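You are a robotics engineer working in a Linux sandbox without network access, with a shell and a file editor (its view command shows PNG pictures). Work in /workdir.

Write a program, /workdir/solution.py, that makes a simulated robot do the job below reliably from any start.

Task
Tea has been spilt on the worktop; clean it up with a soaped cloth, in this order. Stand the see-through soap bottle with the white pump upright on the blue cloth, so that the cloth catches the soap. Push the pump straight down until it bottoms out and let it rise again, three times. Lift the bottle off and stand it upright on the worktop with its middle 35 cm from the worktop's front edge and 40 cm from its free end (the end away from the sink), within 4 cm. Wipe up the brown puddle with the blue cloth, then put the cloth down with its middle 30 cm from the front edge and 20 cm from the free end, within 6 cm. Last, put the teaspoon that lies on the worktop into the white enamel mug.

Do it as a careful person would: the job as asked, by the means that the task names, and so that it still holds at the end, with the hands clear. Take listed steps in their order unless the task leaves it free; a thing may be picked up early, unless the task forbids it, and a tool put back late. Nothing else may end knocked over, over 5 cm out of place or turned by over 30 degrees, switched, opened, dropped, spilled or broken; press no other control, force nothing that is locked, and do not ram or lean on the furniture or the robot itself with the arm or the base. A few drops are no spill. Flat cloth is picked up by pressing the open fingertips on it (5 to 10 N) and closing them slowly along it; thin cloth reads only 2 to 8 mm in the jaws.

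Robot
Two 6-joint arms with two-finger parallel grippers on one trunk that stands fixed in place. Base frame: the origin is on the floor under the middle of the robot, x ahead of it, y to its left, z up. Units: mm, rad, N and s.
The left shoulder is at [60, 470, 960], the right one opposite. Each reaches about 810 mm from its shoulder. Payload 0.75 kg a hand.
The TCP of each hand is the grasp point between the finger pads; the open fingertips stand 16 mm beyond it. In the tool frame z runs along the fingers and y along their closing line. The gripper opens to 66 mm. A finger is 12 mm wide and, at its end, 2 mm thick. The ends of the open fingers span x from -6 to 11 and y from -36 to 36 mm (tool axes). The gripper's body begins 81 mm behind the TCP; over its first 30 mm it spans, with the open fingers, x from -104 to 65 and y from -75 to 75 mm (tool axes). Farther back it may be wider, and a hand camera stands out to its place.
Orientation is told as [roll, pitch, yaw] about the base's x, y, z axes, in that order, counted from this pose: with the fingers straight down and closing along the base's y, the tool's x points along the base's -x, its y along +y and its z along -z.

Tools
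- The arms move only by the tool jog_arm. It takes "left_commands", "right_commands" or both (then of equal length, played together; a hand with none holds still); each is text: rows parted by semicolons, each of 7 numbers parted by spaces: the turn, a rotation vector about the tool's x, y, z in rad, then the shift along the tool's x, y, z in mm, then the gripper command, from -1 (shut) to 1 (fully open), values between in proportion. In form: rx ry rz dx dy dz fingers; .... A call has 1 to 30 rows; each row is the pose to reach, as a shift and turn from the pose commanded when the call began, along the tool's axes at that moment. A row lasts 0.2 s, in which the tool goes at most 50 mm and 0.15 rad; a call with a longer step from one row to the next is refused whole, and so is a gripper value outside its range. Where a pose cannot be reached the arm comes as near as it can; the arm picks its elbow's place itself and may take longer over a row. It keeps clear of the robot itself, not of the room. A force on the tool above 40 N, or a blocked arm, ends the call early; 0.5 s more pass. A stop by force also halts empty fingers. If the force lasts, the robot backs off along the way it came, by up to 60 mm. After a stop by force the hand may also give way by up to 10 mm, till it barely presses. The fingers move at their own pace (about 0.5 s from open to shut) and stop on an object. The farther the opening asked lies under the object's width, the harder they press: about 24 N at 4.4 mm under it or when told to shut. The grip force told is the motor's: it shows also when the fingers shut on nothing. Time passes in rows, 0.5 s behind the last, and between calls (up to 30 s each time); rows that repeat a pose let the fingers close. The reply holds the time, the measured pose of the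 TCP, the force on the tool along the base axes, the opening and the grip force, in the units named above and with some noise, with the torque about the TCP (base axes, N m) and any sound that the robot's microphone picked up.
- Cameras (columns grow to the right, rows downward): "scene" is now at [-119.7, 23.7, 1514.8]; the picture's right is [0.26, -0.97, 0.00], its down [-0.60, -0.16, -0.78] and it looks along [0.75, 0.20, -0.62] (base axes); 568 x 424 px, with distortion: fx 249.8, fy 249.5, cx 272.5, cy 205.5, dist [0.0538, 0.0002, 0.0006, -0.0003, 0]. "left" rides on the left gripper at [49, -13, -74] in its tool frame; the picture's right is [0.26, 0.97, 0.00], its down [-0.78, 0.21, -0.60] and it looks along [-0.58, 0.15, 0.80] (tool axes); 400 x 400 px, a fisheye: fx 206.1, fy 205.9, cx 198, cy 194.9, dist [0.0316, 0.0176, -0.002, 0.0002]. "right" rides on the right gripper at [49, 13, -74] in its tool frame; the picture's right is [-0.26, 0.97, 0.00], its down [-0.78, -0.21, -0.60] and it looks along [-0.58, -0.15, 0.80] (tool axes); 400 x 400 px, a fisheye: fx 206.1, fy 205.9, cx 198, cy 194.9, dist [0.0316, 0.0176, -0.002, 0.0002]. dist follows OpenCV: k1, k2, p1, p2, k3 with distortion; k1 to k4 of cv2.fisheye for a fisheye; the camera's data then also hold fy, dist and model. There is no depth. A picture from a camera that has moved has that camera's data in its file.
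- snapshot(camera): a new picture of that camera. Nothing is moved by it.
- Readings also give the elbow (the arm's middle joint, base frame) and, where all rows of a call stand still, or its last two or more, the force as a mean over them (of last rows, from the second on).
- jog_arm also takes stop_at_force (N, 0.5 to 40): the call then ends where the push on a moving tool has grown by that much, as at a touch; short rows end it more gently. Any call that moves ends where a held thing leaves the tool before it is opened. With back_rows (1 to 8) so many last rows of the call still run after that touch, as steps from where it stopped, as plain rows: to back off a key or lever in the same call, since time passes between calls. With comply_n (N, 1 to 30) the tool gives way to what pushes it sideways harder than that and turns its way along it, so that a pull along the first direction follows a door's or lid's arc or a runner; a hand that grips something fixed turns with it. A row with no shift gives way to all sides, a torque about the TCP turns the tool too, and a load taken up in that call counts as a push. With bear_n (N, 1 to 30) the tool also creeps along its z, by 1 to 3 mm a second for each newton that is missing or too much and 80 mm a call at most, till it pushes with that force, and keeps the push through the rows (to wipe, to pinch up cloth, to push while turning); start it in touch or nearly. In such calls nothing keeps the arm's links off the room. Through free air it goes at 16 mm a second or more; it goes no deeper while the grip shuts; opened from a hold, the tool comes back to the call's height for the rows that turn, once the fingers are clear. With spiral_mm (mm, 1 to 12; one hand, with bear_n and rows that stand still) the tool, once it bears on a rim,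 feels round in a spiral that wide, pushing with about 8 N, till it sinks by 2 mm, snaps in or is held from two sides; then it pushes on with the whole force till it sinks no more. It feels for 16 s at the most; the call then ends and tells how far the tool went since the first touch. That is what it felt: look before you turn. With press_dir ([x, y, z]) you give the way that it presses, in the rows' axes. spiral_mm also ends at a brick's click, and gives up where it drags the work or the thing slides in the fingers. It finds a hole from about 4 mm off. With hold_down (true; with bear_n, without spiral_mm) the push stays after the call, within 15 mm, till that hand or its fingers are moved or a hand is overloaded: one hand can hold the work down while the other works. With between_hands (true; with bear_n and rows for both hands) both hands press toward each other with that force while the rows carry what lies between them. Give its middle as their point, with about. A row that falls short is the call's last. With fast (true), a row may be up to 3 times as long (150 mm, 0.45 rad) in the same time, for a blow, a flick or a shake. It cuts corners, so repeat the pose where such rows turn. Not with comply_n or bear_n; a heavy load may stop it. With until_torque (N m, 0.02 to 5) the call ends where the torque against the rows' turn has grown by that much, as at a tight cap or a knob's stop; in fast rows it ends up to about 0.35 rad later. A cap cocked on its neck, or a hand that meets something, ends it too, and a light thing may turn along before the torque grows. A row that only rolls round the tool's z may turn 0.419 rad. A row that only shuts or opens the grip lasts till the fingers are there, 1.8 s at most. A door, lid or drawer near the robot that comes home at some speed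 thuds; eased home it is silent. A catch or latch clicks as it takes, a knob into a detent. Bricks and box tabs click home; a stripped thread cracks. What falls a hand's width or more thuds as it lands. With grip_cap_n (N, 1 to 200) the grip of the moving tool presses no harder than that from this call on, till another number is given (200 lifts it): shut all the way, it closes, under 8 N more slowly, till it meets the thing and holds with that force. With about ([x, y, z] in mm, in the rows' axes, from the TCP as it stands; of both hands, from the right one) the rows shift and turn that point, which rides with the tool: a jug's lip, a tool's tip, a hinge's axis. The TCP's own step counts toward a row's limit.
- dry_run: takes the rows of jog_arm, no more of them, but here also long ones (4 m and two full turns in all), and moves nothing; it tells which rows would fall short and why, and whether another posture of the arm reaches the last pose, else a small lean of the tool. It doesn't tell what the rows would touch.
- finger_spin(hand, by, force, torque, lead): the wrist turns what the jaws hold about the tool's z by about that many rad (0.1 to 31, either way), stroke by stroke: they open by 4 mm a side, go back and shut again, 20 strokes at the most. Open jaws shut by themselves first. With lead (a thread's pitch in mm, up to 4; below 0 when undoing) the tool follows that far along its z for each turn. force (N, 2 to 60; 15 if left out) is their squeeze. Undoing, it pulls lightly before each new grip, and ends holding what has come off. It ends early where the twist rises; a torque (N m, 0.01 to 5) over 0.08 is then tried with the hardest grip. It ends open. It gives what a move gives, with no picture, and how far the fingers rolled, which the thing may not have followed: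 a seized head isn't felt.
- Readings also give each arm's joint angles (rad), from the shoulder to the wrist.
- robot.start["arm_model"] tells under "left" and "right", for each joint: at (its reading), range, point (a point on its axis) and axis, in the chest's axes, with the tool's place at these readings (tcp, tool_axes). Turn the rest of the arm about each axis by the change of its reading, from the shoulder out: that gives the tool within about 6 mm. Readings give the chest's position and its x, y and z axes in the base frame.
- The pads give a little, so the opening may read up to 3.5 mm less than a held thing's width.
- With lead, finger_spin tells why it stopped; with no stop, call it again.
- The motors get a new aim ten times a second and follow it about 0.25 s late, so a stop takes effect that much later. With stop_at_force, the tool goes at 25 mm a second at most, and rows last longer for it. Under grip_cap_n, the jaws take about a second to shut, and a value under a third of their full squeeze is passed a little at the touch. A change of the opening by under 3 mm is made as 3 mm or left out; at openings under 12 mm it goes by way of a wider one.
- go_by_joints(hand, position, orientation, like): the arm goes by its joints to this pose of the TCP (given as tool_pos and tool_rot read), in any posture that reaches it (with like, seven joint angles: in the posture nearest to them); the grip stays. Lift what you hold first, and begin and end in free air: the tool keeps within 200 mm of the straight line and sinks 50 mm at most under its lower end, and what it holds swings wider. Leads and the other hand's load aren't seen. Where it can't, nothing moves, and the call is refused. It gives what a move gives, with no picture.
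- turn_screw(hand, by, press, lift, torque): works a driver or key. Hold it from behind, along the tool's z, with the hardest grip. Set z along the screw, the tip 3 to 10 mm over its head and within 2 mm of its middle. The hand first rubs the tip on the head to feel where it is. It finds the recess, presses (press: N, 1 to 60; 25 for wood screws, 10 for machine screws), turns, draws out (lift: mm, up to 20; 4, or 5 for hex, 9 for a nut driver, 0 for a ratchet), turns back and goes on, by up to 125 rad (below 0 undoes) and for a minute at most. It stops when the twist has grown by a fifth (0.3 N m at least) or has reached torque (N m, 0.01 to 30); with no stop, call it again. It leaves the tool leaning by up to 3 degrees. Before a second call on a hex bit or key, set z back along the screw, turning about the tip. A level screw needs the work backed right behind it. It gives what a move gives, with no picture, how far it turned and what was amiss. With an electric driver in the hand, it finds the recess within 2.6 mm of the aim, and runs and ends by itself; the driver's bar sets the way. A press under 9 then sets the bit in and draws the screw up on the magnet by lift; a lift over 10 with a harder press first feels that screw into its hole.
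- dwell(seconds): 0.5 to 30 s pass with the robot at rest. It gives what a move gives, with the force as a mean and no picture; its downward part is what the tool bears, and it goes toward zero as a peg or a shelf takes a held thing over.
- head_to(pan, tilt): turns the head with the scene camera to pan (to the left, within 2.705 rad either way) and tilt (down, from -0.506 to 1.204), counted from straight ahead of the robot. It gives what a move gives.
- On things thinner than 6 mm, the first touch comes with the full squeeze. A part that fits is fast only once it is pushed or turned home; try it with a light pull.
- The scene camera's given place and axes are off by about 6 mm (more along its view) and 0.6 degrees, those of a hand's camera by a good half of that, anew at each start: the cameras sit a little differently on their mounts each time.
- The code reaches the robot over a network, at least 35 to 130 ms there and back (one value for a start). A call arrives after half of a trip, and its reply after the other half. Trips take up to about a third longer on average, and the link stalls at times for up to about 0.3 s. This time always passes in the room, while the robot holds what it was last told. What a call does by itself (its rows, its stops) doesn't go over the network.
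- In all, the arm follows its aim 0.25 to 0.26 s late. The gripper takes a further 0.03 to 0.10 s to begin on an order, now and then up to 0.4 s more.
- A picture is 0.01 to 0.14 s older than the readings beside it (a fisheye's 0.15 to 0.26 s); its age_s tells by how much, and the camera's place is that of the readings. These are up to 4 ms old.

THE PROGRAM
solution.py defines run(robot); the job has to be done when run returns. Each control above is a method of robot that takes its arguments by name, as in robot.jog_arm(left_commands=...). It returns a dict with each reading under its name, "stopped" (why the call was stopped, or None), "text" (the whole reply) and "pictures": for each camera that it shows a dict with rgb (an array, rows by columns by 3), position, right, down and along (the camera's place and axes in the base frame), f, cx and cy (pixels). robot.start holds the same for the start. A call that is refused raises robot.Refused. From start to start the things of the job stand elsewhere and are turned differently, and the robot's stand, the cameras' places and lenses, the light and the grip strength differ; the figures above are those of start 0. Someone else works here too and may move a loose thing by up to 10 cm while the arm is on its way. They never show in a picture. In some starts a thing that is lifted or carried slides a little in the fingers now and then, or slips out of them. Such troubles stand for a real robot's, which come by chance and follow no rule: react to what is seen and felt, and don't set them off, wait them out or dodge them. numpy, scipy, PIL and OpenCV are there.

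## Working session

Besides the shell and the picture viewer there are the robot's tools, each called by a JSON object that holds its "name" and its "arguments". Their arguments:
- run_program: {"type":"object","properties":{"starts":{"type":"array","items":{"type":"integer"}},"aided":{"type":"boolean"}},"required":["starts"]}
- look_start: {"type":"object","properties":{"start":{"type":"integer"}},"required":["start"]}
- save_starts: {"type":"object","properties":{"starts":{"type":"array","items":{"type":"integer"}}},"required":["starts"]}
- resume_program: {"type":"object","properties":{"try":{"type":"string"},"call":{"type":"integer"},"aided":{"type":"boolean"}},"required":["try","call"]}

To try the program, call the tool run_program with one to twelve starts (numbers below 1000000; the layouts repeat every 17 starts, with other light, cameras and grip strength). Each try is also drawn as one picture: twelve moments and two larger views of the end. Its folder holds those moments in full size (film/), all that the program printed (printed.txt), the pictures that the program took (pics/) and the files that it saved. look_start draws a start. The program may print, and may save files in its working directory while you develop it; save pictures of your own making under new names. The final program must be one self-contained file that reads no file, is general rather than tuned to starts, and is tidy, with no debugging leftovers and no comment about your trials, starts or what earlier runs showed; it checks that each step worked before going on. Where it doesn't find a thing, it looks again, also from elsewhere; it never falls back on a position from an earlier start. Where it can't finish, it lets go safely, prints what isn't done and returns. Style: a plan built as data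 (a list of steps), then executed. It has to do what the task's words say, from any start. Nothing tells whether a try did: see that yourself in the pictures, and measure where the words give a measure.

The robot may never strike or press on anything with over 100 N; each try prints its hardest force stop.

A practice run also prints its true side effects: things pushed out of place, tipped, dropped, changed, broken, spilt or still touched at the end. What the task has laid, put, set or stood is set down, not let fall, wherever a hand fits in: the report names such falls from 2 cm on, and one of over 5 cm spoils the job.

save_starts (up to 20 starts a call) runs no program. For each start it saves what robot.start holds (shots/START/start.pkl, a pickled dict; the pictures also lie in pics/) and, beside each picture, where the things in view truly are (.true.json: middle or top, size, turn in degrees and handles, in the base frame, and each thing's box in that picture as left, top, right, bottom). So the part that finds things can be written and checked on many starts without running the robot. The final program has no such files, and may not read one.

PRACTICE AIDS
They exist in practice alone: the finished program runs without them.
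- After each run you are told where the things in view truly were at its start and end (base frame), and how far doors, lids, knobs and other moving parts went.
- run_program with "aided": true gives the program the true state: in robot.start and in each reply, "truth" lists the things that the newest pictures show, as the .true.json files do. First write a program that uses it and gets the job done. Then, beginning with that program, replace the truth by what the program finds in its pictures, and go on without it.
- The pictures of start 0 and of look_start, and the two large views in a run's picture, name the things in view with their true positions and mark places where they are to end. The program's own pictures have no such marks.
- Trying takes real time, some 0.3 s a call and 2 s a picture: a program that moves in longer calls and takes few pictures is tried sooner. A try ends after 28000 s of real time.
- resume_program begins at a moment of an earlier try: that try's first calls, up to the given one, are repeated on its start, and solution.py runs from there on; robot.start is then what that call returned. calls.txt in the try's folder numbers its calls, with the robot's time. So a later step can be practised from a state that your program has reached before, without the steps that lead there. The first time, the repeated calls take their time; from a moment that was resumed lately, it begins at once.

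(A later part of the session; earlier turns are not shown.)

```bash
cd /workdir && cat src/20_outline.py src/30_scene.py; cat dev/spy.py; cat dev/sm.sh dev/lg.sh; dev/mk.sh; ls; ls tries 2>/dev/null | tail -5
```

```text
# ---------------------------------------------------------------- fitting outlines to pictures
# An outline is a list of pieces: (points, tangents, outward directions, shade), where shade is
# +1 if the inside is lighter than the outside, -1 if it is darker and 0 if it may be either.

def straight(a, b, outward, shade, count):
    a, b = np.asarray(a, float), np.asarray(b, float)
    points = np.linspace(a, b, count + 2)[1:-1]
    return points, np.tile(unit(b - a), (count, 1)), np.tile(unit(outward), (count, 1)), np.full(count, shade)


def arc(radius, z, first, last, shade, count):
    outward = np.array([toward(a) for a in np.linspace(first, last, count + 2)[1:-1]])
    return radius * outward + z * UP, np.cross(UP, outward), outward, np.full(count, shade)


def tube(a, b, radius, eye, shade, count):
    """The two sides of a cylinder from a to b, as seen from the eye."""
    a, b = np.asarray(a, float), np.asarray(b, float)
    side = unit(np.cross(b - a, eye - a))
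    front = unit(np.cross(side, b - a))
    sine = radius / max((eye - a) @ front, 1.5 * radius)
    normals = [sine * front + s * np.sqrt(1 - sine ** 2) * side for s in (-1, 1)]
    return [straight(a + radius * n, b + radius * n, n, shade, count) for n in normals]


def bottle_outline(eye):
    """The soap bottle about the middle of its collar, with the nozzle along x."""
    a = heading_of(eye)
    return [*tube(-145 * UP, -50 * UP, 35.5, eye, -1, 16), arc(34, -157, a - 1.2, a + 1.2, -1, 12),
            *tube(-8 * UP, 7 * UP, 16, eye, 0, 4), arc(16, -8, a - 1.3, a + 1.3, 1, 10),
            arc(16, 6.5, a + 1.4, a + 2.5, 1, 4), arc(16, 6.5, a - 2.5, a - 1.4, 1, 4),
            arc(15.5, 6.5, a - 1.3, a + 1.3, 1, 8), *tube(7 * UP, 24 * UP, 4.3, eye, 0, 4),
            *tube(30 * UP, 43 * UP, 14.3, eye, 0, 4), arc(14.3, 29.5, a - 1.3, a + 1.3, 0, 10),
            arc(13.3, 44, a + 1.9, a + 4.4, 1, 10),
            *tube([16, 0, 36.4], [58, 0, 34.1], 3.5, eye, 1, 8), *tube([61, 0, 32], [65, 0, 24], 3.2, eye, 0, 3)]


def finger_outline(width):
    """The ends of both fingers in the tool frame."""
    pieces = []
    for s in (-1, 1):
        y = s * width / 2
        pieces += [straight([8, y + 1.5 * s, 16], [13.5, y + 15 * s, -14], [1, 0, 1], -1, 10),
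                   straight([8, y, 16], [-2, y, 16], [0, -s, 1], -1, 8),
                   straight([-2, y, 16], [-7, y, -14], [-1, -s, 0], -1, 10)]
    return pieces


def pose_axes(poses):
    """Rotations of poses given as rows of (x, y, z, tilt about x, tilt about y, heading)."""
    tilts = Rotation.from_rotvec(poses[..., 3:6] * [1, 1, 0])
    return (tilts * Rotation.from_rotvec(poses[..., 5:6] * UP)).as_matrix()


def placed(poses, points):
    return np.einsum("...ij,mj->...mi", pose_axes(poses), points) + poses[..., None, :3]


def edge_score(picture, outline, pose, blur):
    """A function that tells how well the outline lies on edges, for poses near the given one."""
    pieces = outline(pose_axes(pose).T @ (picture.eye - pose[:3]))
    points, tangents, outward, shade = (np.concatenate(part) for part in zip(*pieces))
    here, ahead, out = (picture.pixels(placed(pose, points + d)) for d in (0, 0.5 * tangents, 0.5 * outward))
    normal = (ahead - here)[:, ::-1] * [1, -1]
    normal *= (np.sign(np.sum(normal * (out - here), 1)) / (np.linalg.norm(normal, axis=1) + 1e-9))[:, None]
    image = picture.log_colour(blur)
    slopes = [cv2.Scharr(image, -1, dx, 1 - dx) * (blur / 12.8) for dx in (1, 0)]

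    def score(poses):
        world = placed(poses, points)
        gx, gy = (picture.sample(slope, world) for slope in slopes)
        across = gx * normal[:, :1] + gy * normal[:, 1:]
        along = gy * normal[:, :1] - gx * normal[:, 1:]
        strength = np.sqrt(np.mean(across ** 2, -1)) * np.where(shade * across.mean(-1) > 0, 0.3, 1)
        strength = np.maximum(strength - np.sqrt(np.mean(along ** 2, -1)), 0)
        return np.mean(strength / (strength + 0.2), -1)
    return score


def fit_outline(picture, outline, pose, spread):
    """The pose near the given one at which the outline fits best, and how well it fits (0 to 1)."""
    random = np.random.default_rng(0)
    pose, spread = np.asarray(pose, float), np.asarray(spread, float)
    cover = np.diag(spread ** 2)
    floor = np.diag(np.minimum(spread, [1, 1, 1, 0.008, 0.008, 0.03]) ** 2)
    for blur, count, rounds in ((2.5, 3000, 3), (1.5, 1000, 4), (0.8, 600, 8)):
        score = edge_score(picture, outline, pose, blur)
        cover = cover + floor
        for _ in range(rounds):
            poses = random.multivariate_normal(pose, cover, count)
            best = poses[np.argsort(-score(poses))[:count // 40]]
            pose, cover = best[:len(best) // 2].mean(0), 0.25 * cover + 0.75 * np.cov(best.T)
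    return pose, float(score(pose[None])[0])


# ---------------------------------------------------------------- finding things

class TopView:
    """A level square at height z, redrawn from a picture as seen from straight above."""

    def __init__(self, picture, z, middle, half=440, step=2.0):
        self.step = step
        x, y = self.offsets(half)
        self.points = np.dstack([middle[0] + x, middle[1] + y, np.full_like(x, z)])
        self.rgb = picture.sample(picture.rgb.astype(np.float32), self.points)
        self.grey = self.rgb.mean(-1)

    def offsets(self, half):
        ticks = np.arange(-round(half / self.step), round(half / self.step) + 1) * self.step
        return np.meshgrid(ticks, ticks, indexing="ij")

    def patches(self, mask, least):
        """The connected parts of a mask that cover at least so many square mm, largest first."""
        labels, _ = ndimage.label(mask)
        areas = np.bincount(labels.ravel())[1:] * self.step ** 2
        return [labels == k + 1 for k in np.argsort(-areas) if areas[k] >= least]

    def grown(self, mask, by):
        return cv2.distanceTransform(np.uint8(~mask), cv2.DIST_L2, 3) * self.step <= by

    def beside(self, image, offset):
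        """For each place, the image's value at an offset from it."""
        shift = np.float32([[1, 0, -offset[1] / self.step], [0, 1, -offset[0] / self.step]])
        return cv2.warpAffine(image, shift, image.shape[::-1], borderMode=cv2.BORDER_REPLICATE)

    def mean_over(self, image, shape):
        """For each place, the mean of the image over a shape laid there."""
        return cv2.filter2D(np.float32(image), -1, np.float32(shape / shape.sum()))

    def paint_over(self, mask):
        """Give the places of a mask the shade of the nearest place outside it."""
        self.grey = self.grey[tuple(ndimage.distance_transform_edt(mask, return_distances=False, return_indices=True))]

    def ground(self):
        return np.float32(cv2.medianBlur(np.uint8(self.grey), 2 * round(25 / self.step) + 1))

    def busy(self):
        """How far each place stands out from its surroundings, from 0 to 1."""
        ground = self.ground()
        return np.clip(abs(self.grey - ground) / (ground + 10) / 0.2 - 0.25, 0, 1)

    def usual_colour(self, worktop):
        bare = worktop.holds(self.points) & (self.grey > 45) & ~is_blue(self.rgb)
        if not bare.any():
            raise Trouble("the worktop is not in view")
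        return np.median(self.rgb[bare], 0)

    def odd(self, worktop):
        """Where the colour is plainly not the worktop's."""
        colours = np.log((cv2.GaussianBlur(self.rgb, (0, 0), 2 / self.step) + 10) / (self.usual_colour(worktop) + 10))
        return (np.ptp(colours, axis=-1) > 0.2) | (colours.mean(-1) < -0.6)

    def peak(self, score):
        k = np.unravel_index(np.argmax(score), score.shape)
        return self.points[k], float(score[k])


def is_blue(rgb):
    red, green, blue = np.moveaxis(np.float32(rgb), -1, 0)
    return (blue > 1.45 * red + 8) & (blue > 1.25 * green + 5)


def edges_along(strip, contrast):
    """How plainly, from 0 to 1, each place of an image lies on an edge that runs along its columns."""
    lengthwise, crosswise = np.abs(np.gradient(strip))
    edges = np.maximum(crosswise - 2 * lengthwise, 0)
    return edges / (edges + contrast)


class Worktop:
    """The worktop's front corner at the free end, and the edges that meet there."""

    def __init__(self, picture):
        view = TopView(picture, WORKTOP_Z, (600, 0), 700)
        patches = view.patches(is_blue(view.rgb), 4000)
        if not patches:
            raise Trouble("the worktop with the cloth is not in view")
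        cloth = view.points[patches[0]].mean(0)
        colour = np.median(view.rgb[view.grown(patches[0], 40) & ~view.grown(patches[0], 10)], 0)
        image = np.float32(picture.rgb / colour)
        image[ndimage.binary_dilation(is_blue(picture.rgb), iterations=3) | (image.max(-1) == 0)] = np.nan

        def edge(start, along, length, outward):
            """Contrast and distance of the strongest straight edge that lies outward from a line."""
            far, side = np.meshgrid(np.arange(0, 500, 2.0), np.arange(0, length, 6.0), indexing="ij")
            colours = picture.sample(image, start + far[..., None] * outward + side[..., None] * along, np.nan)
            steps = np.nan_to_num(colours[:-2] - colours[2:]).clip(-0.3, 0.3).mean(1)
            light = np.nan_to_num(colours[:-2], nan=1.0).mean((1, 2)) > 0.55
            contrast = np.linalg.norm(steps, axis=1) * np.minimum.accumulate(light)
            return contrast.max(), 2.0 * np.argmax(contrast) + 2

        front_contrast, front, angle = max(
            (*edge(cloth + 100 * toward(a + np.pi / 2), toward(a - np.pi / 2), 600, -toward(a)), a)
            for a in np.arange(-0.2, 0.2, 0.005))
        self.back, self.along = toward(angle), toward(angle - np.pi / 2)
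        end_contrast, end = edge(cloth - (front - 10) * self.back, self.back, 330, -self.along)
        print('edge', front_contrast), print('edge', end_contrast)  #D
        if min(front_contrast, end_contrast) < 0.05:
            raise Trouble("the worktop's edges are not clear")
        self.corner = cloth - front * self.back - end * self.along
        self.middle = self.place(WORKTOP_DEPTH / 2, WORKTOP_LENGTH / 2)

    def place(self, from_front, from_end):
        return self.corner + from_front * self.back + from_end * self.along

    def holds(self, points, margin=0.0):
        """Whether points lie over the worktop beside the sink, at least margin from its edges."""
        depth, length = (points - self.corner) @ self.back, (points - self.corner) @ self.along
        return (depth > margin) & (depth < WORKTOP_DEPTH - margin) & (length > margin) & (length < WORKTOP_LENGTH)


def find_cloth(picture, worktop):
    """The polygon round the blue cloth."""
    view = TopView(picture, WORKTOP_Z + 5, worktop.middle)
    patches = view.patches(is_blue(view.rgb) & worktop.holds(view.points, -40), 4000)
    if not patches:
        raise Trouble("the cloth is not in view")
    return cv2.convexHull(np.float32(view.points[patches[0]][:, :2]))


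def find_tea(picture, worktop, least):
    """The places on the worktop that are covered by brown patches of at least so many square mm."""
    view = TopView(picture, WORKTOP_Z, worktop.middle)
    red, green, blue = np.moveaxis(cv2.GaussianBlur(view.rgb, (0, 0), 1.5) / view.usual_colour(worktop) + 0.05, -1, 0)
    brown = (red > 1.22 * blue) & (red > 1.03 * green) & (red > 0.45) & worktop.holds(view.points, 10)
    sponge = view.grown(ndimage.binary_opening((green > 1.2 * red) & (green > 1.15 * blue), iterations=3), 50)
    patches = [patch for patch in view.patches(brown, least) if not (patch & sponge).any()]
    return view.points[np.any(patches, 0)] if patches else np.empty((0, 3))


def find_puddle(picture, worktop):
    tea = find_tea(picture, worktop, 500)
    if not len(tea):
        raise Trouble("the puddle is not in view")
    return tea


def find_bottle(picture, worktop):
    """The pose of the standing bottle's collar, by its white head and collar over a dark body."""
    def level(z):
        return TopView(picture, WORKTOP_Z + z, worktop.middle)

    view = level(PUMP_TOP_Z)
    radius = np.hypot(*view.offsets(30))
    light = level(0).usual_colour(worktop).mean()
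    white = view.rgb.min(-1) / light
    head = view.mean_over(white, radius < 11) - view.mean_over(white, (radius > 20) & (radius < 30))
    collar = view.mean_over(level(COLLAR_Z + 4).grey / light, radius < 14)
    body = np.mean([view.mean_over(level(z).grey < 0.6 * light, radius < 28) for z in (10, 40, 70, 100)], 0)
    top, score = view.peak(head.clip(0) * collar.clip(0, 1) ** 2 * body * worktop.holds(view.points, 20))
    print('bottle score', round(score, 2), top)  #D
    if score < 0.11:
        raise Trouble("the bottle is not in view")
    headings = np.arange(0, 2 * np.pi, 0.05)
    rays = np.array([[top - 8 * UP + r * toward(a) for r in range(20, 60, 3)] for a in headings])
    nozzle = headings[np.argmax(picture.sample(np.float32(picture.rgb.min(-1)), rays).mean(1))]
    return np.r_[at_height(top, WORKTOP_Z + COLLAR_Z), 0, 0, nozzle]


def rings(view):
    """For each place, how much it looks like the middle of the mug's thin, dark blue rim."""
    _, green, blue = np.moveaxis(np.log(cv2.GaussianBlur(view.rgb, (0, 0), 1 / view.step) + 20), -1, 0)
    tint = cv2.GaussianBlur(blue - green, (0, 0), 2 / view.step)
    score = 0
    for outward in map(toward, np.arange(40) * np.pi / 20):
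        inside, on, outside = (view.beside(green, (MUG_RADIUS + d) * outward) for d in (-5.5, 0, 5.5))
        before, after = (view.beside(green, MUG_RADIUS * outward + d * np.cross(UP, outward)) for d in (-4, 4))
        darker = np.maximum(inside - on, 0) + np.clip(outside - on, 0, np.maximum(inside - on, 0))
        inside, on, outside = (view.beside(tint, (MUG_RADIUS + d) * outward) for d in (-10, 0, 10))
        score += np.tanh(np.maximum(darker - abs(before - after), 0) / 0.15) / 60
        score += np.tanh(np.maximum(on - np.maximum(inside, outside), 0) / 0.03) / 60
    return score


def find_mug(picture, worktop):
    """The middle of the mug's rim: a ring round a plain, light inside."""
    view = TopView(picture, WORKTOP_Z + MUG_HEIGHT, worktop.middle)
    radius = np.hypot(*view.offsets(32))
    clutter = view.mean_over(np.maximum(view.busy(), view.odd(worktop)), radius < 32)
    rim, score = view.peak((rings(view) - 0.6 * clutter) * worktop.holds(view.points, 20))
    print('mug score', round(score, 2), rim)  #D
    if score < 0.38:
        raise Trouble("the mug is not in view")
    return rim


def see_mug(picture, near):
    """The middle of the rim in a picture from close by, where its size tells how far off it is."""
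    views = (TopView(picture, near[2] + higher, near, 180, 1.0) for higher in range(-20, 41, 4))
    rim, score = max((view.peak(rings(view)) for view in views), key=lambda found: found[1])
    print('rim score', round(score, 2), rim)  #D
    if score < 0.6:
        raise Trouble("the mug is not where it was expected")
    return rim


def shows_handle(picture, rim):
    """Whether a straight edge runs from the middle of the mug out over its rim."""
    image = picture.log_colour(0.7).mean(-1)
    along, across = (grid[..., None] for grid in np.mgrid[0:60:0.75, -24:24:0.75])

    def plainness(heading):
        edges = edges_along(picture.sample(image, rim + along * toward(heading) + across * toward(heading + np.pi / 2)), 0.02)
        return ndimage.maximum_filter1d(edges, 3).mean(0).max()

    print('MUG line', round(max(map(plainness, np.arange(0, 2 * np.pi, 0.04))), 2))  #D
    return max(map(plainness, np.arange(0, 2 * np.pi, 0.04))) > 0.5


def find_spoon(picture, worktop, near=None):
    """The middle of the lying spoon, and the heading from its handle to its bowl."""
    view = TopView(picture, WORKTOP_Z + 7, *((worktop.middle,) if near is None else (near, 220, 1.0)))
    shown = (view.points - worktop.corner) @ worktop.back > 6
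    if near is not None:        # leave out the wide, dark parts: the fingers and what lies beyond the edge
        dark = view.grey < 0.5 * view.usual_colour(worktop).mean()
        shown &= ~view.grown(~view.grown(~dark, 14), 19)
        view.paint_over(~shown)
    busy = view.busy() * shown * worktop.holds(view.points, 6)
    bowl_like = busy * np.where(view.grey > view.ground(), 0.6, 1)
    clutter = np.maximum(view.busy(), view.odd(worktop)) * shown
    x, y = view.offsets(100)

    def match(heading):
        along, across = x * np.cos(heading) + y * np.sin(heading), y * np.cos(heading) - x * np.sin(heading)
        bowl = np.hypot((along - 48) / 22, across / 14)
        handle = np.hypot(np.maximum(abs(along + 20) - 46, 0), across)
        around = (handle > 10) & (bowl > 1.5) & ((handle < 20) | (bowl < 2.1))
        score = np.sqrt(view.mean_over(bowl_like, bowl < 1).clip(0) * view.mean_over(busy, handle < 3.5).clip(0))
        return *view.peak(score - 2 * view.mean_over(clutter, around)), heading

    rough = max(map(match, np.arange(0, 2 * np.pi, 0.1)), key=lambda found: found[1])[2]
    middle, score, heading = max(map(match, rough + np.arange(-3, 4) * 0.02), key=lambda found: found[1])
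    print('spoon score', round(score, 2), middle, round(np.degrees(heading)))  #D
    if score < 0.42:
        raise Trouble("the spoon is not in view")
    return middle, heading

# ---- development wrapper
import pickle as _pk, builtins as _b, traceback as _tb
np.set_printoptions(precision=2, suppress=True, linewidth=200)
_log = open('log.txt', 'w'); _calls = []
def print(*a, **k):
    _b.print(*a, file=_log, flush=True)
    if str(a[0]).startswith(('Could not','Not done','All done')): _b.print(*a)
class _Spy:
    def __init__(s, r): s._r = r; s.start = r.start; s.Refused = r.Refused; s.last = r.start; _calls.append(('start', {}, r.start))
    def __getattr__(s, n):
        f = getattr(s._r, n)
        def g(**k):
            o = f(**k); _calls.append((n, k, o)); s.last = o
            h = k.get('hand') or ('left' if 'left_commands' in k else 'right' if 'right_commands' in k else None)
            opt = {a: b for a, b in k.items() if 'commands' not in a and a not in ('hand', 'orientation', 'like', 'position')}
            if h and h + '_tool_pos' in o:
                print(f"  #{len(_calls)-1} t{o['t']} {h[0].upper()} {n[:3]}{k.get(h+'_commands','').count(';')+1}", o[h+'_tool_pos'], 'F', o[h+'_wrist_force'], 'w', o[h+'_width'], opt or '', o['stopped'] or '', o.get('sound', ''))
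                known = ('tool_pos','tool_rot','wrist_force','wrist_torque','width','grip_force','joint angles','elbow','chest','head pan','joints allow')
                ex = [l for l in o['text'].split('\n') if not l.startswith('t:') and not any(x in l[:30] for x in known)]
                if ex: print('     TEXT', ex)
            else: print(f"  #{len(_calls)-1} {n}", opt)
            return o
        return g
_run = run
def run(robot):
    try: _run(_Spy(robot))
    except Exception: print(_tb.format_exc()); _b.print(_tb.format_exc()[-300:])
    finally: _pk.dump(_calls, open('calls.pkl', 'wb'))
def truth(robot, name):
    for n, k, o in _calls[::-1]:
        for t in o.get('truth', []):
            if t['name'] == name: return t
#!/bin/bash
# summary of a run: sm.sh RUN [from] [to]
sed -n "/${2:-=====}/,/${3:-ZZZZ}/p" /workdir/runs/$1/log.txt | grep -v "TEXT\|  #\|miss\|^edge" | sed "s/ \+/ /g; s/\[ /[/g; s/\.\([0-9]\)[0-9]*\([] ]\)/.\1\2/g" | cut -c1-${W:-130}
#!/bin/bash
# compact log: lg.sh RUN [from-pattern] [to-pattern]
sed -n "/${2:-=====}/,/${3:-ZZZZ}/p" /workdir/runs/$1/log.txt | grep -v "TEXT \['left_mean\|snapshot\|TEXT \['stops so far" | sed "s/, 'press_dir[^}]*//; s/ \+/ /g; s/, / /g" | cut -c1-${W:-170}
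__pycache__
dev
pics
runs
shots
solution.py
src
start0
```

{"name": "run_program", "arguments": {"starts": [1,4,7,13,11,8,15,0], "aided": true}}

```text
start 1: the program ran to its end; ended at 375 s after 199 calls; force stops 0; side effects: none; picture: runs/018_start1/film.png
truly, at the start (base frame, mm): soap pump bottle middle [450.0, 20.0, 991.0], turned 90.0 degrees; microfibre cloth middle [446.0, 241.0, 913.0], its own corners [[589.0, 115.0, 913.0], [575.0, 374.0, 913.0], [312.0, 363.0, 913.0], [327.0, 104.0, 914.0]], 100% lying open; soap pump middle [441.0, 20.0, 1104.0], slid to -0.0 (shut 0.0, open 13.0); left sink unit worktop top [588.0, 93.0, 910.0], turned -90.0 degrees; teaspoon middle [450.0, -59.0, 917.0], turned 176.0 degrees; enamel mug middle [549.0, -190.0, 950.0], turned 130.0 degrees
truly, at the end (base frame, mm): soap pump bottle middle [619.0, 72.0, 991.0], turned 110.0 degrees; microfibre cloth middle [563.0, 251.0, 924.0], its own corners [[560.0, 125.0, 913.0], [609.0, 337.0, 912.0], [483.0, 352.0, 913.0], [473.0, 171.0, 914.0]], 42% lying open; soap pump middle [610.0, 69.0, 1104.0], slid to -0.0 (shut 0.0, open 13.0); left sink unit worktop top [588.0, 93.0, 910.0], turned -90.0 degrees; teaspoon middle [562.0, -188.0, 967.0], turned -123.0 degrees; enamel mug middle [543.0, -191.0, 950.0], turned 129.0 degrees
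truly, parts that move: soap pump slides from 0 (shut) to 13 (open) mm: -0 at the start, -0 to 13 on the way, -0 at the end; glass cleaner trigger turns from 0 (shut) to 20 (open) degrees: -0 at the start, -0 to -0 on the way, -0 at the end; sink unit cupboard door turns from 0 (shut) to 94 (open) degrees: 0 at the start, 0 to 0 on the way, 0 at the end; tap spout turns from 0 (shut) to 60 (open) degrees: 0 at the start, 0 to 0 on the way, 0 at the end
Could not put the spoon into the mug: the spoon is not where it was expected
All done.

start 4: the program ran to its end; ended at 405 s after 214 calls; force stops 0; side effects: none; picture: runs/018_start4/film.png
truly, at the start (base frame, mm): soap pump bottle middle [450.0, 20.0, 991.0], turned 90.0 degrees; microfibre cloth middle [446.0, 241.0, 913.0], its own corners [[589.0, 115.0, 913.0], [575.0, 374.0, 913.0], [312.0, 363.0, 913.0], [327.0, 104.0, 914.0]], 100% lying open; soap pump middle [441.0, 20.0, 1104.0], slid to -0.0 (shut 0.0, open 13.0); left sink unit worktop top [588.0, 93.0, 910.0], turned -90.0 degrees; teaspoon middle [357.0, -6.0, 917.0], turned -78.0 degrees; enamel mug middle [532.0, -116.0, 950.0], turned 108.0 degrees
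truly, at the end (base frame, mm): soap pump bottle middle [629.0, 65.0, 991.0], turned 116.0 degrees; microfibre cloth middle [570.0, 254.0, 925.0], its own corners [[580.0, 143.0, 914.0], [612.0, 323.0, 913.0], [489.0, 362.0, 913.0], [490.0, 171.0, 919.0]], 40% lying open; soap pump middle [621.0, 61.0, 1104.0], slid to -0.0 (shut 0.0, open 13.0); left sink unit worktop top [588.0, 93.0, 910.0], turned -90.0 degrees; teaspoon middle [549.0, -112.0, 970.0], turned -125.0 degrees; enamel mug middle [532.0, -116.0, 950.0], turned 108.0 degrees
truly, parts that move: soap pump slides from 0 (shut) to 13 (open) mm: -0 at the start, -0 to 13 on the way, -0 at the end; glass cleaner trigger turns from 0 (shut) to 20 (open) degrees: -0 at the start, -0 to -0 on the way, -0 at the end; sink unit cupboard door turns from 0 (shut) to 94 (open) degrees: 0 at the start, 0 to 0 on the way, 0 at the end
Could not put the spoon into the mug: the fingers did not close on the spoon's handle
Could not put the spoon into the mug: the spoon is not where it was expected
All done.

start 7: the program ran to its end; ended at 419 s after 222 calls; force stops 1, the hardest at 40 N; side effects: none; picture: runs/018_start7/film.png
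truly, at the start (base frame, mm): soap pump bottle middle [450.0, 70.0, 991.0], turned 90.0 degrees; microfibre cloth middle [446.0, 291.0, 913.0], its own corners [[589.0, 165.0, 913.0], [575.0, 424.0, 913.0], [312.0, 413.0, 913.0], [327.0, 154.0, 914.0]], 100% lying open; soap pump middle [441.0, 70.0, 1104.0], slid to -0.0 (shut 0.0, open 13.0); left sink unit worktop top [588.0, 143.0, 910.0], turned -90.0 degrees; teaspoon middle [392.0, -94.0, 917.0], turned -102.0 degrees; enamel mug middle [543.0, -72.0, 950.0], turned 39.0 degrees; soap pump collar middle [450.0, 70.0, 997.0], turned 90.0 degrees
truly, at the end (base frame, mm): soap pump bottle middle [641.0, 97.0, 991.0], turned 138.0 degrees; microfibre cloth middle [585.0, 303.0, 924.0], its own corners [[570.0, 189.0, 913.0], [577.0, 395.0, 913.0], [494.0, 395.0, 913.0], [501.0, 229.0, 914.0]], 40% lying open; soap pump middle [635.0, 90.0, 1104.0], slid to -0.0 (shut 0.0, open 13.0); left sink unit worktop top [588.0, 143.0, 910.0], turned -90.0 degrees; teaspoon middle [539.0, -63.0, 969.0], turned -129.0 degrees; enamel mug middle [543.0, -72.0, 950.0], turned 40.0 degrees
truly, parts that move: soap pump slides from 0 (shut) to 13 (open) mm: -0 at the start, -0 to 13 on the way, -0 at the end; glass cleaner trigger turns from 0 (shut) to 20 (open) degrees: -0 at the start, -0 to -0 on the way, -0 at the end; sink unit cupboard door turns from 0 (shut) to 94 (open) degrees: 0 at the start, 0 to 0 on the way, 0 at the end
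Could not stand the bottle on the cloth: stopped in row 4 (left hand): the force on the tool passed its limit at 40 N (the readings are from after the stop); the commanded pose is now the measured one
Could not put the spoon into the mug: stopped in row 6 (right hand): the held thing left the tool; the commanded pose is now the measured one
All done.

start 13: the program ran to its end; ended at 407 s after 210 calls; force stops 0; side effects: none; picture: runs/018_start13/film.png
truly, at the start (base frame, mm): soap pump bottle middle [450.0, 20.0, 991.0], turned 90.0 degrees; microfibre cloth middle [446.0, 241.0, 913.0], its own corners [[589.0, 115.0, 913.0], [575.0, 374.0, 913.0], [312.0, 363.0, 913.0], [327.0, 104.0, 914.0]], 100% lying open; soap pump middle [441.0, 20.0, 1104.0], slid to -0.0 (shut 0.0, open 13.0); left sink unit worktop top [588.0, 93.0, 910.0], turned -90.0 degrees; teaspoon middle [342.0, -4.0, 917.0], turned -72.0 degrees; enamel mug middle [558.0, -120.0, 950.0], turned 44.0 degrees
truly, at the end (base frame, mm): soap pump bottle middle [619.0, 59.0, 991.0], turned 117.0 degrees; microfibre cloth middle [575.0, 284.0, 925.0], its own corners [[604.0, 189.0, 913.0], [632.0, 370.0, 913.0], [458.0, 327.0, 924.0], [524.0, 190.0, 913.0]], 35% lying open; soap pump middle [611.0, 55.0, 1104.0], slid to -0.0 (shut 0.0, open 13.0); left sink unit worktop top [588.0, 93.0, 910.0], turned -90.0 degrees; teaspoon middle [560.0, -114.0, 970.0], turned -130.0 degrees; enamel mug middle [557.0, -121.0, 950.0], turned 42.0 degrees
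truly, parts that move: soap pump slides from 0 (shut) to 13 (open) mm: -0 at the start, -0 to 13 on the way, -0 at the end; glass cleaner trigger turns from 0 (shut) to 20 (open) degrees: -0 at the start, -0 to -0 on the way, -0 at the end; sink unit cupboard door turns from 0 (shut) to 94 (open) degrees: 0 at the start, 0 to 0 on the way, 0 at the end
All done.

start 11: the program ran to its end; ended at 294 s after 161 calls; force stops 0; side effects: none; picture: runs/018_start11/film.png
truly, at the start (base frame, mm): soap pump bottle middle [450.0, 20.0, 991.0], turned 90.0 degrees; microfibre cloth middle [446.0, 241.0, 913.0], its own corners [[589.0, 115.0, 913.0], [575.0, 374.0, 913.0], [312.0, 363.0, 913.0], [327.0, 104.0, 914.0]], 100% lying open; soap pump middle [441.0, 20.0, 1104.0], slid to -0.0 (shut 0.0, open 13.0); left sink unit worktop top [588.0, 93.0, 910.0], turned -90.0 degrees; teaspoon middle [371.0, -186.0, 917.0], turned -33.0 degrees; enamel mug middle [644.0, -46.0, 950.0], turned -5.0 degrees
truly, at the end (base frame, mm): soap pump bottle middle [631.0, 66.0, 991.0], turned 115.0 degrees; microfibre cloth middle [579.0, 266.0, 924.0], its own corners [[516.0, 155.0, 913.0], [594.0, 351.0, 913.0], [491.0, 352.0, 913.0], [502.0, 200.0, 944.0]], 40% lying open; soap pump middle [623.0, 62.0, 1104.0], slid to -0.0 (shut 0.0, open 13.0); left sink unit worktop top [588.0, 93.0, 910.0], turned -90.0 degrees; teaspoon middle [641.0, -32.0, 969.0], turned -129.0 degrees; enamel mug middle [642.0, -50.0, 950.0], turned -7.0 degrees
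truly, parts that move: soap pump slides from 0 (shut) to 13 (open) mm: -0 at the start, -0 to 13 on the way, -0 at the end; glass cleaner trigger turns from 0 (shut) to 20 (open) degrees: -0 at the start, -0 to -0 on the way, -0 at the end; sink unit cupboard door turns from 0 (shut) to 94 (open) degrees: 0 at the start, 0 to 0 on the way, 0 at the end
All done.

start 8: the program ran to its end; ended at 307 s after 165 calls; force stops 1, the hardest at 40 N; side effects: none; picture: runs/018_start8/film.png
truly, at the start (base frame, mm): soap pump bottle middle [450.0, -30.0, 991.0], turned 90.0 degrees; microfibre cloth middle [446.0, 191.0, 913.0], its own corners [[589.0, 65.0, 913.0], [575.0, 324.0, 913.0], [312.0, 313.0, 913.0], [327.0, 54.0, 914.0]], 100% lying open; soap pump middle [441.0, -30.0, 1104.0], slid to -0.0 (shut 0.0, open 13.0); left sink unit worktop top [588.0, 43.0, 910.0], turned -90.0 degrees; teaspoon middle [397.0, -262.0, 917.0], turned 77.0 degrees; enamel mug middle [595.0, -111.0, 950.0], turned 162.0 degrees
truly, at the end (base frame, mm): soap pump bottle middle [639.0, 8.0, 991.0], turned 107.0 degrees; microfibre cloth middle [592.0, 214.0, 921.0], its own corners [[593.0, 56.0, 913.0], [600.0, 263.0, 912.0], [508.0, 329.0, 913.0], [495.0, 152.0, 914.0]], 48% lying open; soap pump middle [631.0, 6.0, 1104.0], slid to -0.0 (shut 0.0, open 13.0); left sink unit worktop top [588.0, 43.0, 910.0], turned -90.0 degrees; teaspoon middle [598.0, -90.0, 967.0], turned -140.0 degrees; enamel mug middle [580.0, -105.0, 950.0], turned 166.0 degrees
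truly, parts that move: soap pump slides from 0 (shut) to 13 (open) mm: -0 at the start, -0 to 13 on the way, -0 at the end; glass cleaner trigger turns from 0 (shut) to 20 (open) degrees: -0 at the start, -0 to -0 on the way, -0 at the end; sink unit cupboard door turns from 0 (shut) to 94 (open) degrees: 0 at the start, 0 to 0 on the way, 0 at the end
All done.

start 15: the program ran to its end; ended at 309 s after 161 calls; force stops 0; side effects: none; picture: runs/018_start15/film.png
truly, at the start (base frame, mm): soap pump bottle middle [450.0, -30.0, 991.0], turned 90.0 degrees; microfibre cloth middle [446.0, 191.0, 913.0], its own corners [[589.0, 65.0, 913.0], [575.0, 324.0, 913.0], [312.0, 313.0, 913.0], [327.0, 54.0, 914.0]], 100% lying open; soap pump middle [441.0, -30.0, 1104.0], slid to -0.0 (shut 0.0, open 13.0); left sink unit worktop top [588.0, 43.0, 910.0], turned -90.0 degrees; teaspoon middle [387.0, -112.0, 917.0], turned -11.0 degrees; enamel mug middle [552.0, -223.0, 950.0], turned -162.0 degrees
truly, at the end (base frame, mm): soap pump bottle middle [634.0, 18.0, 991.0], turned 105.0 degrees; microfibre cloth middle [583.0, 210.0, 922.0], its own corners [[584.0, 54.0, 913.0], [625.0, 289.0, 912.0], [488.0, 311.0, 913.0], [502.0, 126.0, 914.0]], 46% lying open; soap pump middle [625.0, 15.0, 1104.0], slid to -0.0 (shut 0.0, open 13.0); left sink unit worktop top [588.0, 43.0, 910.0], turned -90.0 degrees; teaspoon middle [582.0, -212.0, 968.0], turned -138.0 degrees; enamel mug middle [552.0, -223.0, 950.0], turned -162.0 degrees
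truly, parts that move: soap pump slides from 0 (shut) to 13 (open) mm: -0 at the start, -0 to 13 on the way, -0 at the end; glass cleaner trigger turns from 0 (shut) to 20 (open) degrees: -0 at the start, -0 to -0 on the way, -0 at the end; sink unit cupboard door turns from 0 (shut) to 94 (open) degrees: 0 at the start, 0 to 0 on the way, 0 at the end; tap spout turns from 0 (shut) to 60 (open) degrees: 0 at the start, 0 to 0 on the way, 0 at the end
All done.

start 0: the program ran to its end; ended at 443 s after 239 calls; force stops 0; side effects: none; picture: runs/018_start0/film.png
truly, at the start (base frame, mm): soap pump bottle middle [450.0, 20.0, 991.0], turned 90.0 degrees; microfibre cloth middle [446.0, 241.0, 913.0], its own corners [[589.0, 115.0, 913.0], [575.0, 374.0, 913.0], [312.0, 363.0, 913.0], [327.0, 104.0, 914.0]], 100% lying open; soap pump middle [441.0, 20.0, 1104.0], slid to -0.0 (shut 0.0, open 13.0); left sink unit worktop top [588.0, 93.0, 910.0], turned -90.0 degrees; teaspoon middle [398.0, -171.0, 917.0], turned 123.0 degrees; enamel mug middle [631.0, -70.0, 950.0], turned 7.0 degrees
truly, at the end (base frame, mm): soap pump bottle middle [619.0, 59.0, 991.0], turned 113.0 degrees; microfibre cloth middle [574.0, 256.0, 923.0], its own corners [[552.0, 144.0, 913.0], [596.0, 351.0, 913.0], [492.0, 350.0, 913.0], [493.0, 179.0, 919.0]], 40% lying open; soap pump middle [610.0, 56.0, 1104.0], slid to -0.0 (shut 0.0, open 13.0); left sink unit worktop top [588.0, 93.0, 910.0], turned -90.0 degrees; teaspoon middle [411.0, -303.0, 918.0], turned 104.0 degrees; enamel mug middle [631.0, -70.0, 950.0], turned 7.0 degrees
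truly, parts that move: soap pump slides from 0 (shut) to 13 (open) mm: -0 at the start, -0 to 13 on the way, -0 at the end; glass cleaner trigger turns from 0 (shut) to 20 (open) degrees: -0 at the start, -0 to -0 on the way, -0 at the end; sink unit cupboard door turns from 0 (shut) to 94 (open) degrees: 0 at the start, 0 to 0 on the way, 0 at the end
Could not put the spoon into the mug: stopped in row 12 (right hand): the held thing left the tool; the commanded pose is now the measured one
Could not put the spoon into the mug: the spoon is not in view
Could not put the spoon into the mug: the spoon is not in view
Could not put the spoon into the mug: the spoon is not in view
Could not put the spoon into the mug: the spoon is not in view
Could not put the spoon into the mug: the spoon is not in view
Not done: put the spoon into the mug; see that the bottle is still at its place; see that the cloth is still at its place
```

```bash
cd /workdir && dev/sm.sh 018_start0 "===== put the spoon" | head -70
```

```text
===== put the spoon into the mug
mug score 0.5 [621.9 -67.4 990. ]
bottle score 0.3 [621.9 62.5 1114. ]
spoon score 0.7 [401.9 -169.4 917. ] 125
leans [0.3 -0. ] 118
camera [-1.5 -1.0 -1.9] 0.56
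spoon score 0.7 [401.9 -178.4 917. ] 121
spoon score 0.7 [401.9 -179.4 917. ] 123
Could not put the spoon into the mug: stopped in row 12 (right hand): the held thing left the tool; the commanded pose is now the 
mug score 0.5 [621.9 -67.4 990. ]
bottle score 0.3 [621.9 62.5 1114. ]
spoon score 0.3 [657.9 90.5 917. ] 193
not found the spoon is not in view
spoon score 0.3 [381.9 -225.4 917. ] 306
not found the spoon is not in view
spoon score 0.3 [653.9 90.5 917. ] 194
not found the spoon is not in view
spoon score 0.3 [681.9 46.5 917. ] 40
not found the spoon is not in view
spoon score 0.2 [813.9 -87.4 917. ] 136
not found the spoon is not in view
spoon score 0.2 [625.9 -49.4 917. ] 316
not found the spoon is not in view
Could not put the spoon into the mug: the spoon is not in view
mug score 0.5 [621.9 -67.4 990. ]
bottle score 0.3 [621.9 62.5 1114. ]
spoon score 0.3 [657.9 90.5 917. ] 193
not found the spoon is not in view
spoon score 0.3 [379.9 -225.4 917. ] 309
not found the spoon is not in view
spoon score 0.3 [651.9 90.5 917. ] 195
not found the spoon is not in view
spoon score 0.3 [679.9 46.5 917. ] 40
not found the spoon is not in view
spoon score 0.2 [813.9 -83.4 917. ] 140
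not found the spoon is not in view
spoon score 0.3 [623.9 -53.4 917. ] 323
not found the spoon is not in view
Could not put the spoon into the mug: the spoon is not in view
mug score 0.5 [623.9 -69.4 990. ]
bottle score 0.3 [619.9 62.5 1114. ]
spoon score 0.3 [379.9 -227.4 917. ] 309
not found the spoon is not in view
spoon score 0.3 [381.9 -227.4 917. ] 309
not found the spoon is not in view
spoon score 0.3 [653.9 90.5 917. ] 194
not found the spoon is not in view
spoon score 0.3 [683.9 48.5 917. ] 41
not found the spoon is not in view
spoon score 0.2 [813.9 -83.4 917. ] 136
not found the spoon is not in view
spoon score 0.2 [659.9 14.5 917. ] 160
not found the spoon is not in view
Could not put the spoon into the mug: the spoon is not in view
mug score 0.5 [623.9 -71.4 990. ]
bottle score 0.3 [621.9 62.5 1114. ]
spoon score 0.3 [655.9 88.5 917. ] 194
not found the spoon is not in view
spoon score 0.3 [383.9 -225.4 917. ] 306
not found the spoon is not in view
spoon score 0.3 [653.9 90.5 917. ] 194
not found the spoon is not in view
spoon score 0.3 [683.9 48.5 917. ] 42
not found the spoon is not in view
spoon score 0.2 [813.9 -83.4 917. ] 136
not found the spoon is not in view
spoon score 0.2 [623.9 -57.4 917. ] 327
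not found the spoon is not in view
Could not put the spoon into the mug: the spoon is not in view
mug score 0.5 [621.9 -67.4 990. ]
```

View /workdir/runs/018_start0/film.png

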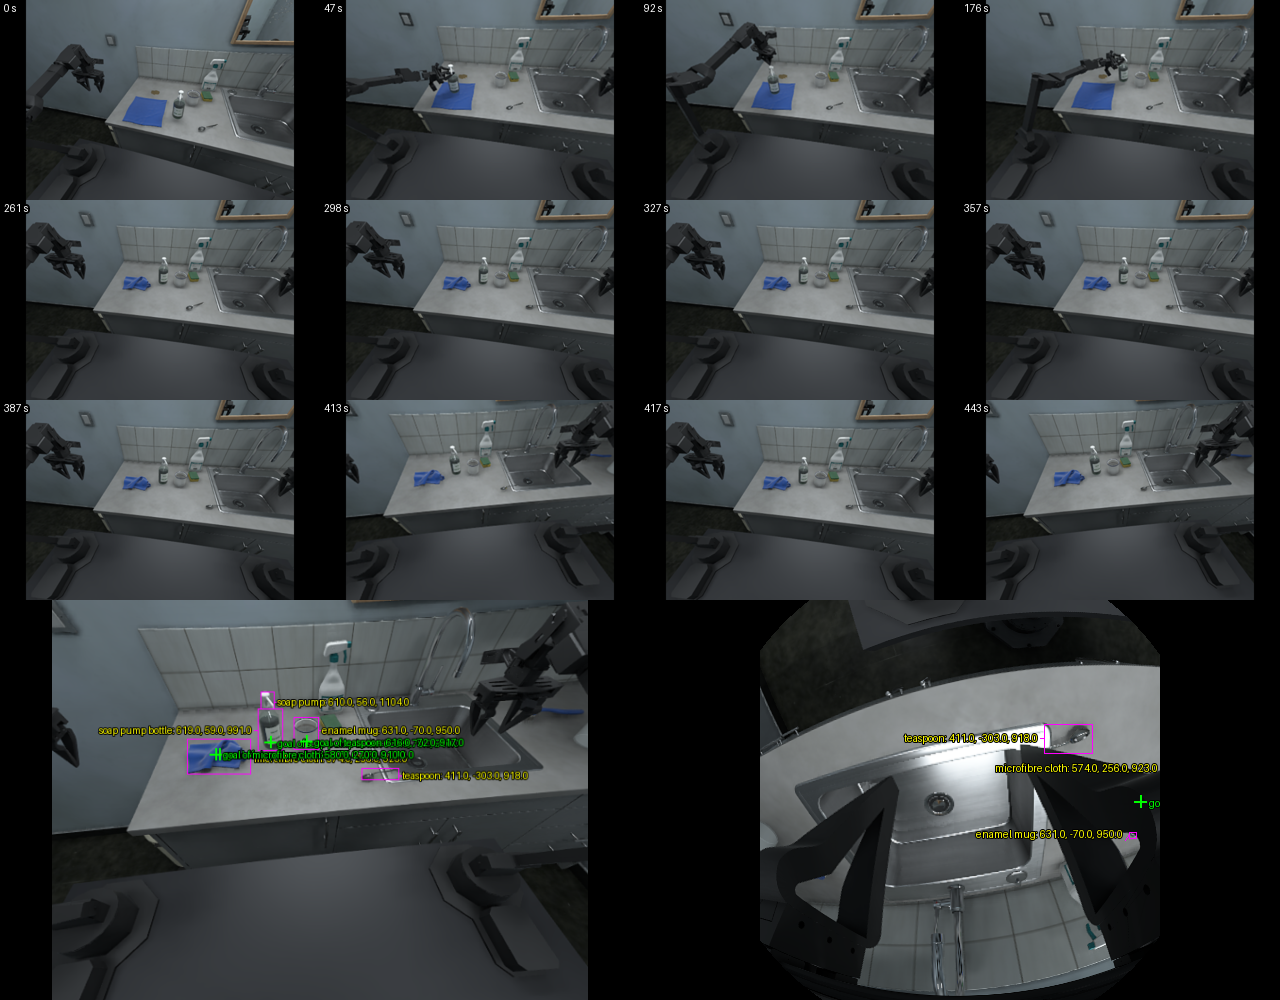

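```bash
cd /workdir && W=200 dev/lg.sh 018_start0 "===== put the spoon" "Could not" | head -50; echo; W=200 dev/lg.sh 018_start7 "===== put the spoon" | grep -v "score\|miss" | head -70
```

```text
===== put the spoon into the mug
mug score 0.52 [621.94 -67.41 990. ]
bottle score 0.34 [ 621.94 62.59 1114. ]
spoon score 0.77 [ 401.94 -169.41 917. ] 125
leans [ 0.3 -0. ] 118
 #137 t268.9 R jog30 [413.1 -183.2 1046.2] F [-13.9 -9.9 -5.1] w 65.9 
 #138 t269.8 R jog2 [413.2 -182.2 1046.6] F [-14.0 -9.2 -5.1] w 65.9 
 miss [0.99 1.94 4.83]
camera [-1.54 -1.03 -1.92] 0.56
spoon score 0.73 [ 401.94 -178.41 917. ] 121
 #140 t274.4 R jog10 [410.7 -195.9 959.7] F [0.7 1.4 6.7] w 65.9 
 miss [-0.61 -2.18 -2.06]
spoon score 0.73 [ 401.94 -179.41 917. ] 123
 #142 t277.4 R jog4 [410.9 -194.2 938.9] F [1.5 1.5 5.7] w 26.0 
 miss [-0.72 0.33 0.14]
 #143 t278.3 R jog2 [411.0 -193.8 935.8] F [1.0 0.6 6.1] w 26.0 
 #144 t279.3 R jog2 [410.9 -194.1 932.9] F [2.3 0.2 5.0] w 26.0 
 #145 t280.2 R jog2 [410.5 -194.1 929.5] F [2.5 0.5 5.5] w 26.0 
 #146 t281.2 R jog2 [410.7 -194.0 927.6] F [1.7 1.8 5.1] w 26.0 
 #147 t282.2 R jog2 [411.2 -193.6 925.6] F [6.7 2.7 11.8] w 26.2 
 #148 t283.1 R jog2 [411.6 -193.5 925.6] F [7.7 1.9 17.3] w 27.0 
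 #149 t284.9 R jog6 [409.6 -195.0 925.5] F [-1.1 -2.0 9.5] w 6.7 
 #151 t287.5 R jog10 [411.6 -194.4 1032.8] F [1.8 -0.3 -8.1] w 6.7 
 miss [ 2. 0.6 -2.7]
 #152 t290.8 R jog30 [435.1 -179.7 1045.8] F [-2.0 -1.4 -1.2] w 0.0 stopped in row 12 (right hand): the held thing left the tool; the commanded pose is now the measured one 
 TEXT ['stopped in row 12 (right hand): the held thing left the tool; the commanded pose is now the measured one']
Could not put the spoon into the mug: stopped in row 12 (right hand): the held thing left the tool; the commanded pose is now the measured one

===== put the spoon into the mug
leans [ 0.1 -0. ] 106
 #143 t274.8 R jog27 [379.8 -104.1 1043.3] F [-8.1 -11.2 -4.6] w 66.0 
camera [ 0.94 -3.19 1.05] 0.51
 #145 t279.4 R jog9 [386.7 -101.9 962.2] F [0.9 2.0 6.2] w 66.0 
 #147 t282.7 R jog5 [388.3 -100.4 937.5] F [2.2 1.5 5.2] w 26.0 
 #148 t283.8 R jog2 [388.7 -100.1 934.2] F [1.8 1.9 6.5] w 26.0 
 #149 t284.8 R jog2 [388.1 -100.7 930.3] F [2.3 2.2 4.8] w 26.0 
 #150 t285.8 R jog2 [388.4 -100.1 927.6] F [3.0 2.0 5.6] w 26.0 
 #151 t286.8 R jog2 [388.0 -100.6 924.9] F [0.7 0.3 6.5] w 26.0 
 #152 t287.8 R jog2 [388.2 -100.6 924.8] F [4.0 5.2 13.8] w 26.2 
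 #153 t289.8 R jog6 [385.5 -100.1 925.1] F [-12.9 -12.7 1.1] w 4.6 
 #155 t292.6 R jog10 [387.2 -102.5 1035.4] F [-16.9 -19.4 -10.3] w 4.4 
 #156 t299.3 R jog30 [366.3 -90.8 1032.7] F [15.4 20.0 6.4] w 4.4 
 #157 t301.9 R jog10 [360.2 -89.2 1034.0] F [15.6 18.3 7.1] w 4.4 
 #158 t304.9 R jog12 [363.6 -154.9 939.5] F [13.5 13.1 -0.1] w 4.4 
 #159 t305.9 R jog2 [364.5 -154.7 937.8] F [10.8 11.9 0.6] w 4.4 
 #160 t306.9 R jog2 [364.8 -154.6 936.6] F [10.2 10.9 1.2] w 4.4 
 #161 t307.9 R jog2 [364.8 -155.2 934.8] F [9.5 9.3 1.7] w 4.4 
 #162 t308.9 R jog2 [364.9 -155.8 932.7] F [9.4 8.3 1.2] w 4.4 
 #163 t309.9 R jog2 [365.3 -155.3 930.9] F [7.4 7.7 2.7] w 4.4 
 #164 t310.9 R jog2 [365.8 -154.8 930.8] F [5.5 5.9 3.5] w 4.4 
 #165 t312.0 R jog2 [362.5 -157.7 931.5] F [-2.6 -1.7 -7.7] w 4.4 
 #166 t314.0 R jog3 [362.8 -157.9 931.7] F [-1.2 -2.1 -0.3] w 65.6 
 #167 t316.0 R jog7 [364.0 -165.8 1041.8] F [0.1 0.6 -7.7] w 65.6 
 #168 t321.4 R jog24 [300.2 -473.8 1155.4] F [12.1 0.5 8.2] w 65.6 
leans [ 0.3 -0. ] 118
 #172 t328.9 R jog22 [344.5 -179.7 1045.4] F [-0.4 -1.3 4.9] w 65.6 
 #174 t333.3 R jog10 [356.1 -181.5 962.0] F [1.4 0.8 5.9] w 65.6 
 #176 t336.6 R jog4 [354.6 -183.1 937.0] F [0.6 2.3 5.2] w 25.5 
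 #177 t337.6 R jog2 [355.4 -183.0 934.1] F [1.0 1.5 6.3] w 25.5 
 #178 t338.6 R jog2 [355.8 -183.0 931.8] F [1.7 1.8 5.9] w 25.5 
 #179 t339.6 R jog2 [356.3 -182.9 929.7] F [1.8 0.3 6.2] w 25.5 
 #180 t340.6 R jog2 [355.9 -182.7 926.6] F [0.9 1.5 5.7] w 25.5 
 #181 t341.6 R jog2 [356.3 -182.6 926.2] F [1.5 -1.2 13.9] w 25.1 
 #182 t343.5 R jog6 [357.5 -183.3 926.3] F [1.1 -0.8 3.0] w 5.9 
 #184 t345.7 R jog10 [361.1 -181.3 995.4] F [-1.1 -1.8 -1.3] w 0.0 stopped in row 6 (right hand): the held thing left the tool; the commanded pose is now the measured one 
Could not put the spoon into the mug: stopped in row 6 (right hand): the held thing left the tool; the commanded pose is now the measured one
 #185 t347.3 R jog3 [361.2 -181.2 995.5] F [4.6 4.5 4.3] w 66.0 
 #186 t349.1 R jog6 [362.6 -209.9 1086.0] F [-0.2 1.1 -6.6] w 66.0 
 #187 t353.8 R jog20 [303.0 -470.0 1157.7] F [12.3 0.8 7.9] w 66.0 
leans [ 0.3 -0. ] 118
 #191 t361.0 R jog22 [337.9 -186.8 1043.6] F [-1.2 -1.7 4.1] w 66.0 
 #193 t365.2 R jog9 [353.3 -190.2 962.2] F [1.0 1.0 6.7] w 66.0 
 #195 t368.6 R jog4 [348.8 -192.8 939.3] F [1.6 0.6 5.8] w 26.0 
 #196 t369.6 R jog2 [348.2 -192.3 936.0] F [1.1 -0.2 5.1] w 26.0 
 #197 t370.7 R jog2 [348.4 -192.1 933.2] F [-0.3 -1.3 6.4] w 26.0 
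 #198 t371.7 R jog2 [349.2 -191.3 930.5] F [1.1 0.5 6.5] w 26.0 
 #199 t372.7 R jog2 [349.0 -191.3 927.7] F [2.4 0.6 7.2] w 26.0 
 #200 t373.7 R jog2 [349.4 -191.0 926.4] F [-0.1 -1.9 12.1] w 25.5 
 #201 t374.7 R jog2 [349.7 -191.1 926.3] F [2.2 -0.6 18.5] w 25.3 
 #202 t376.7 R jog6 [349.5 -191.0 926.4] F [1.5 -0.2 8.4] w 5.9 
 #204 t379.5 R jog10 [351.7 -190.2 1033.8] F [3.1 2.0 -8.3] w 5.9 
 #205 t386.1 R jog30 [397.2 -175.1 1083.8] F [13.0 9.7 4.2] w 5.9 
 #206 t389.2 R jog12 [412.3 -174.3 1103.9] F [9.5 5.5 1.7] w 5.9 
handle 1.15 ref 0.82
choice 20 [56 56] 53 tip [-77.62 0. 34.74] w 5.9
 #208 t395.4 R jog13 [529.5 -74.2 1106.3] F [-15.7 -10.7 -5.2] w 5.9 
handle 0.96 ref 0.82
 #211 t399.1 R jog12 [525.7 -87.3 1007.6] F [1.5 1.1 5.2] w 5.9 
 #212 t400.0 R jog2 [525.4 -87.7 1003.3] F [2.2 1.0 5.5] w 5.9 
 #213 t401.0 R jog2 [525.8 -87.4 1002.1] F [1.6 0.5 6.6] w 5.9 
 #214 t402.0 R jog2 [526.3 -87.3 1001.9] F [0.8 0.1 7.1] w 5.9 
 #215 t403.9 R jog3 [526.3 -87.2 1001.8] F [0.6 0.6 0.9] w 29.9 
 #216 t405.7 R jog6 [503.4 -127.3 1056.5] F [14.8 9.3 -0.8] w 66.0 
 #217 t407.7 R jog7 [410.6 -171.7 1108.0] F [0.2 0.2 -9.5] w 66.0 
MUG line 0.76
 #219 t412.2 R jog6 [382.0 -222.8 1178.0] F [0.9 0.8 -8.1] w 66.0 
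 #220 t418.0 R jog26 [301.1 -467.8 1153.1] F [9.1 1.0 5.3] w 66.0 
===== see that the bottle is still at its place
```

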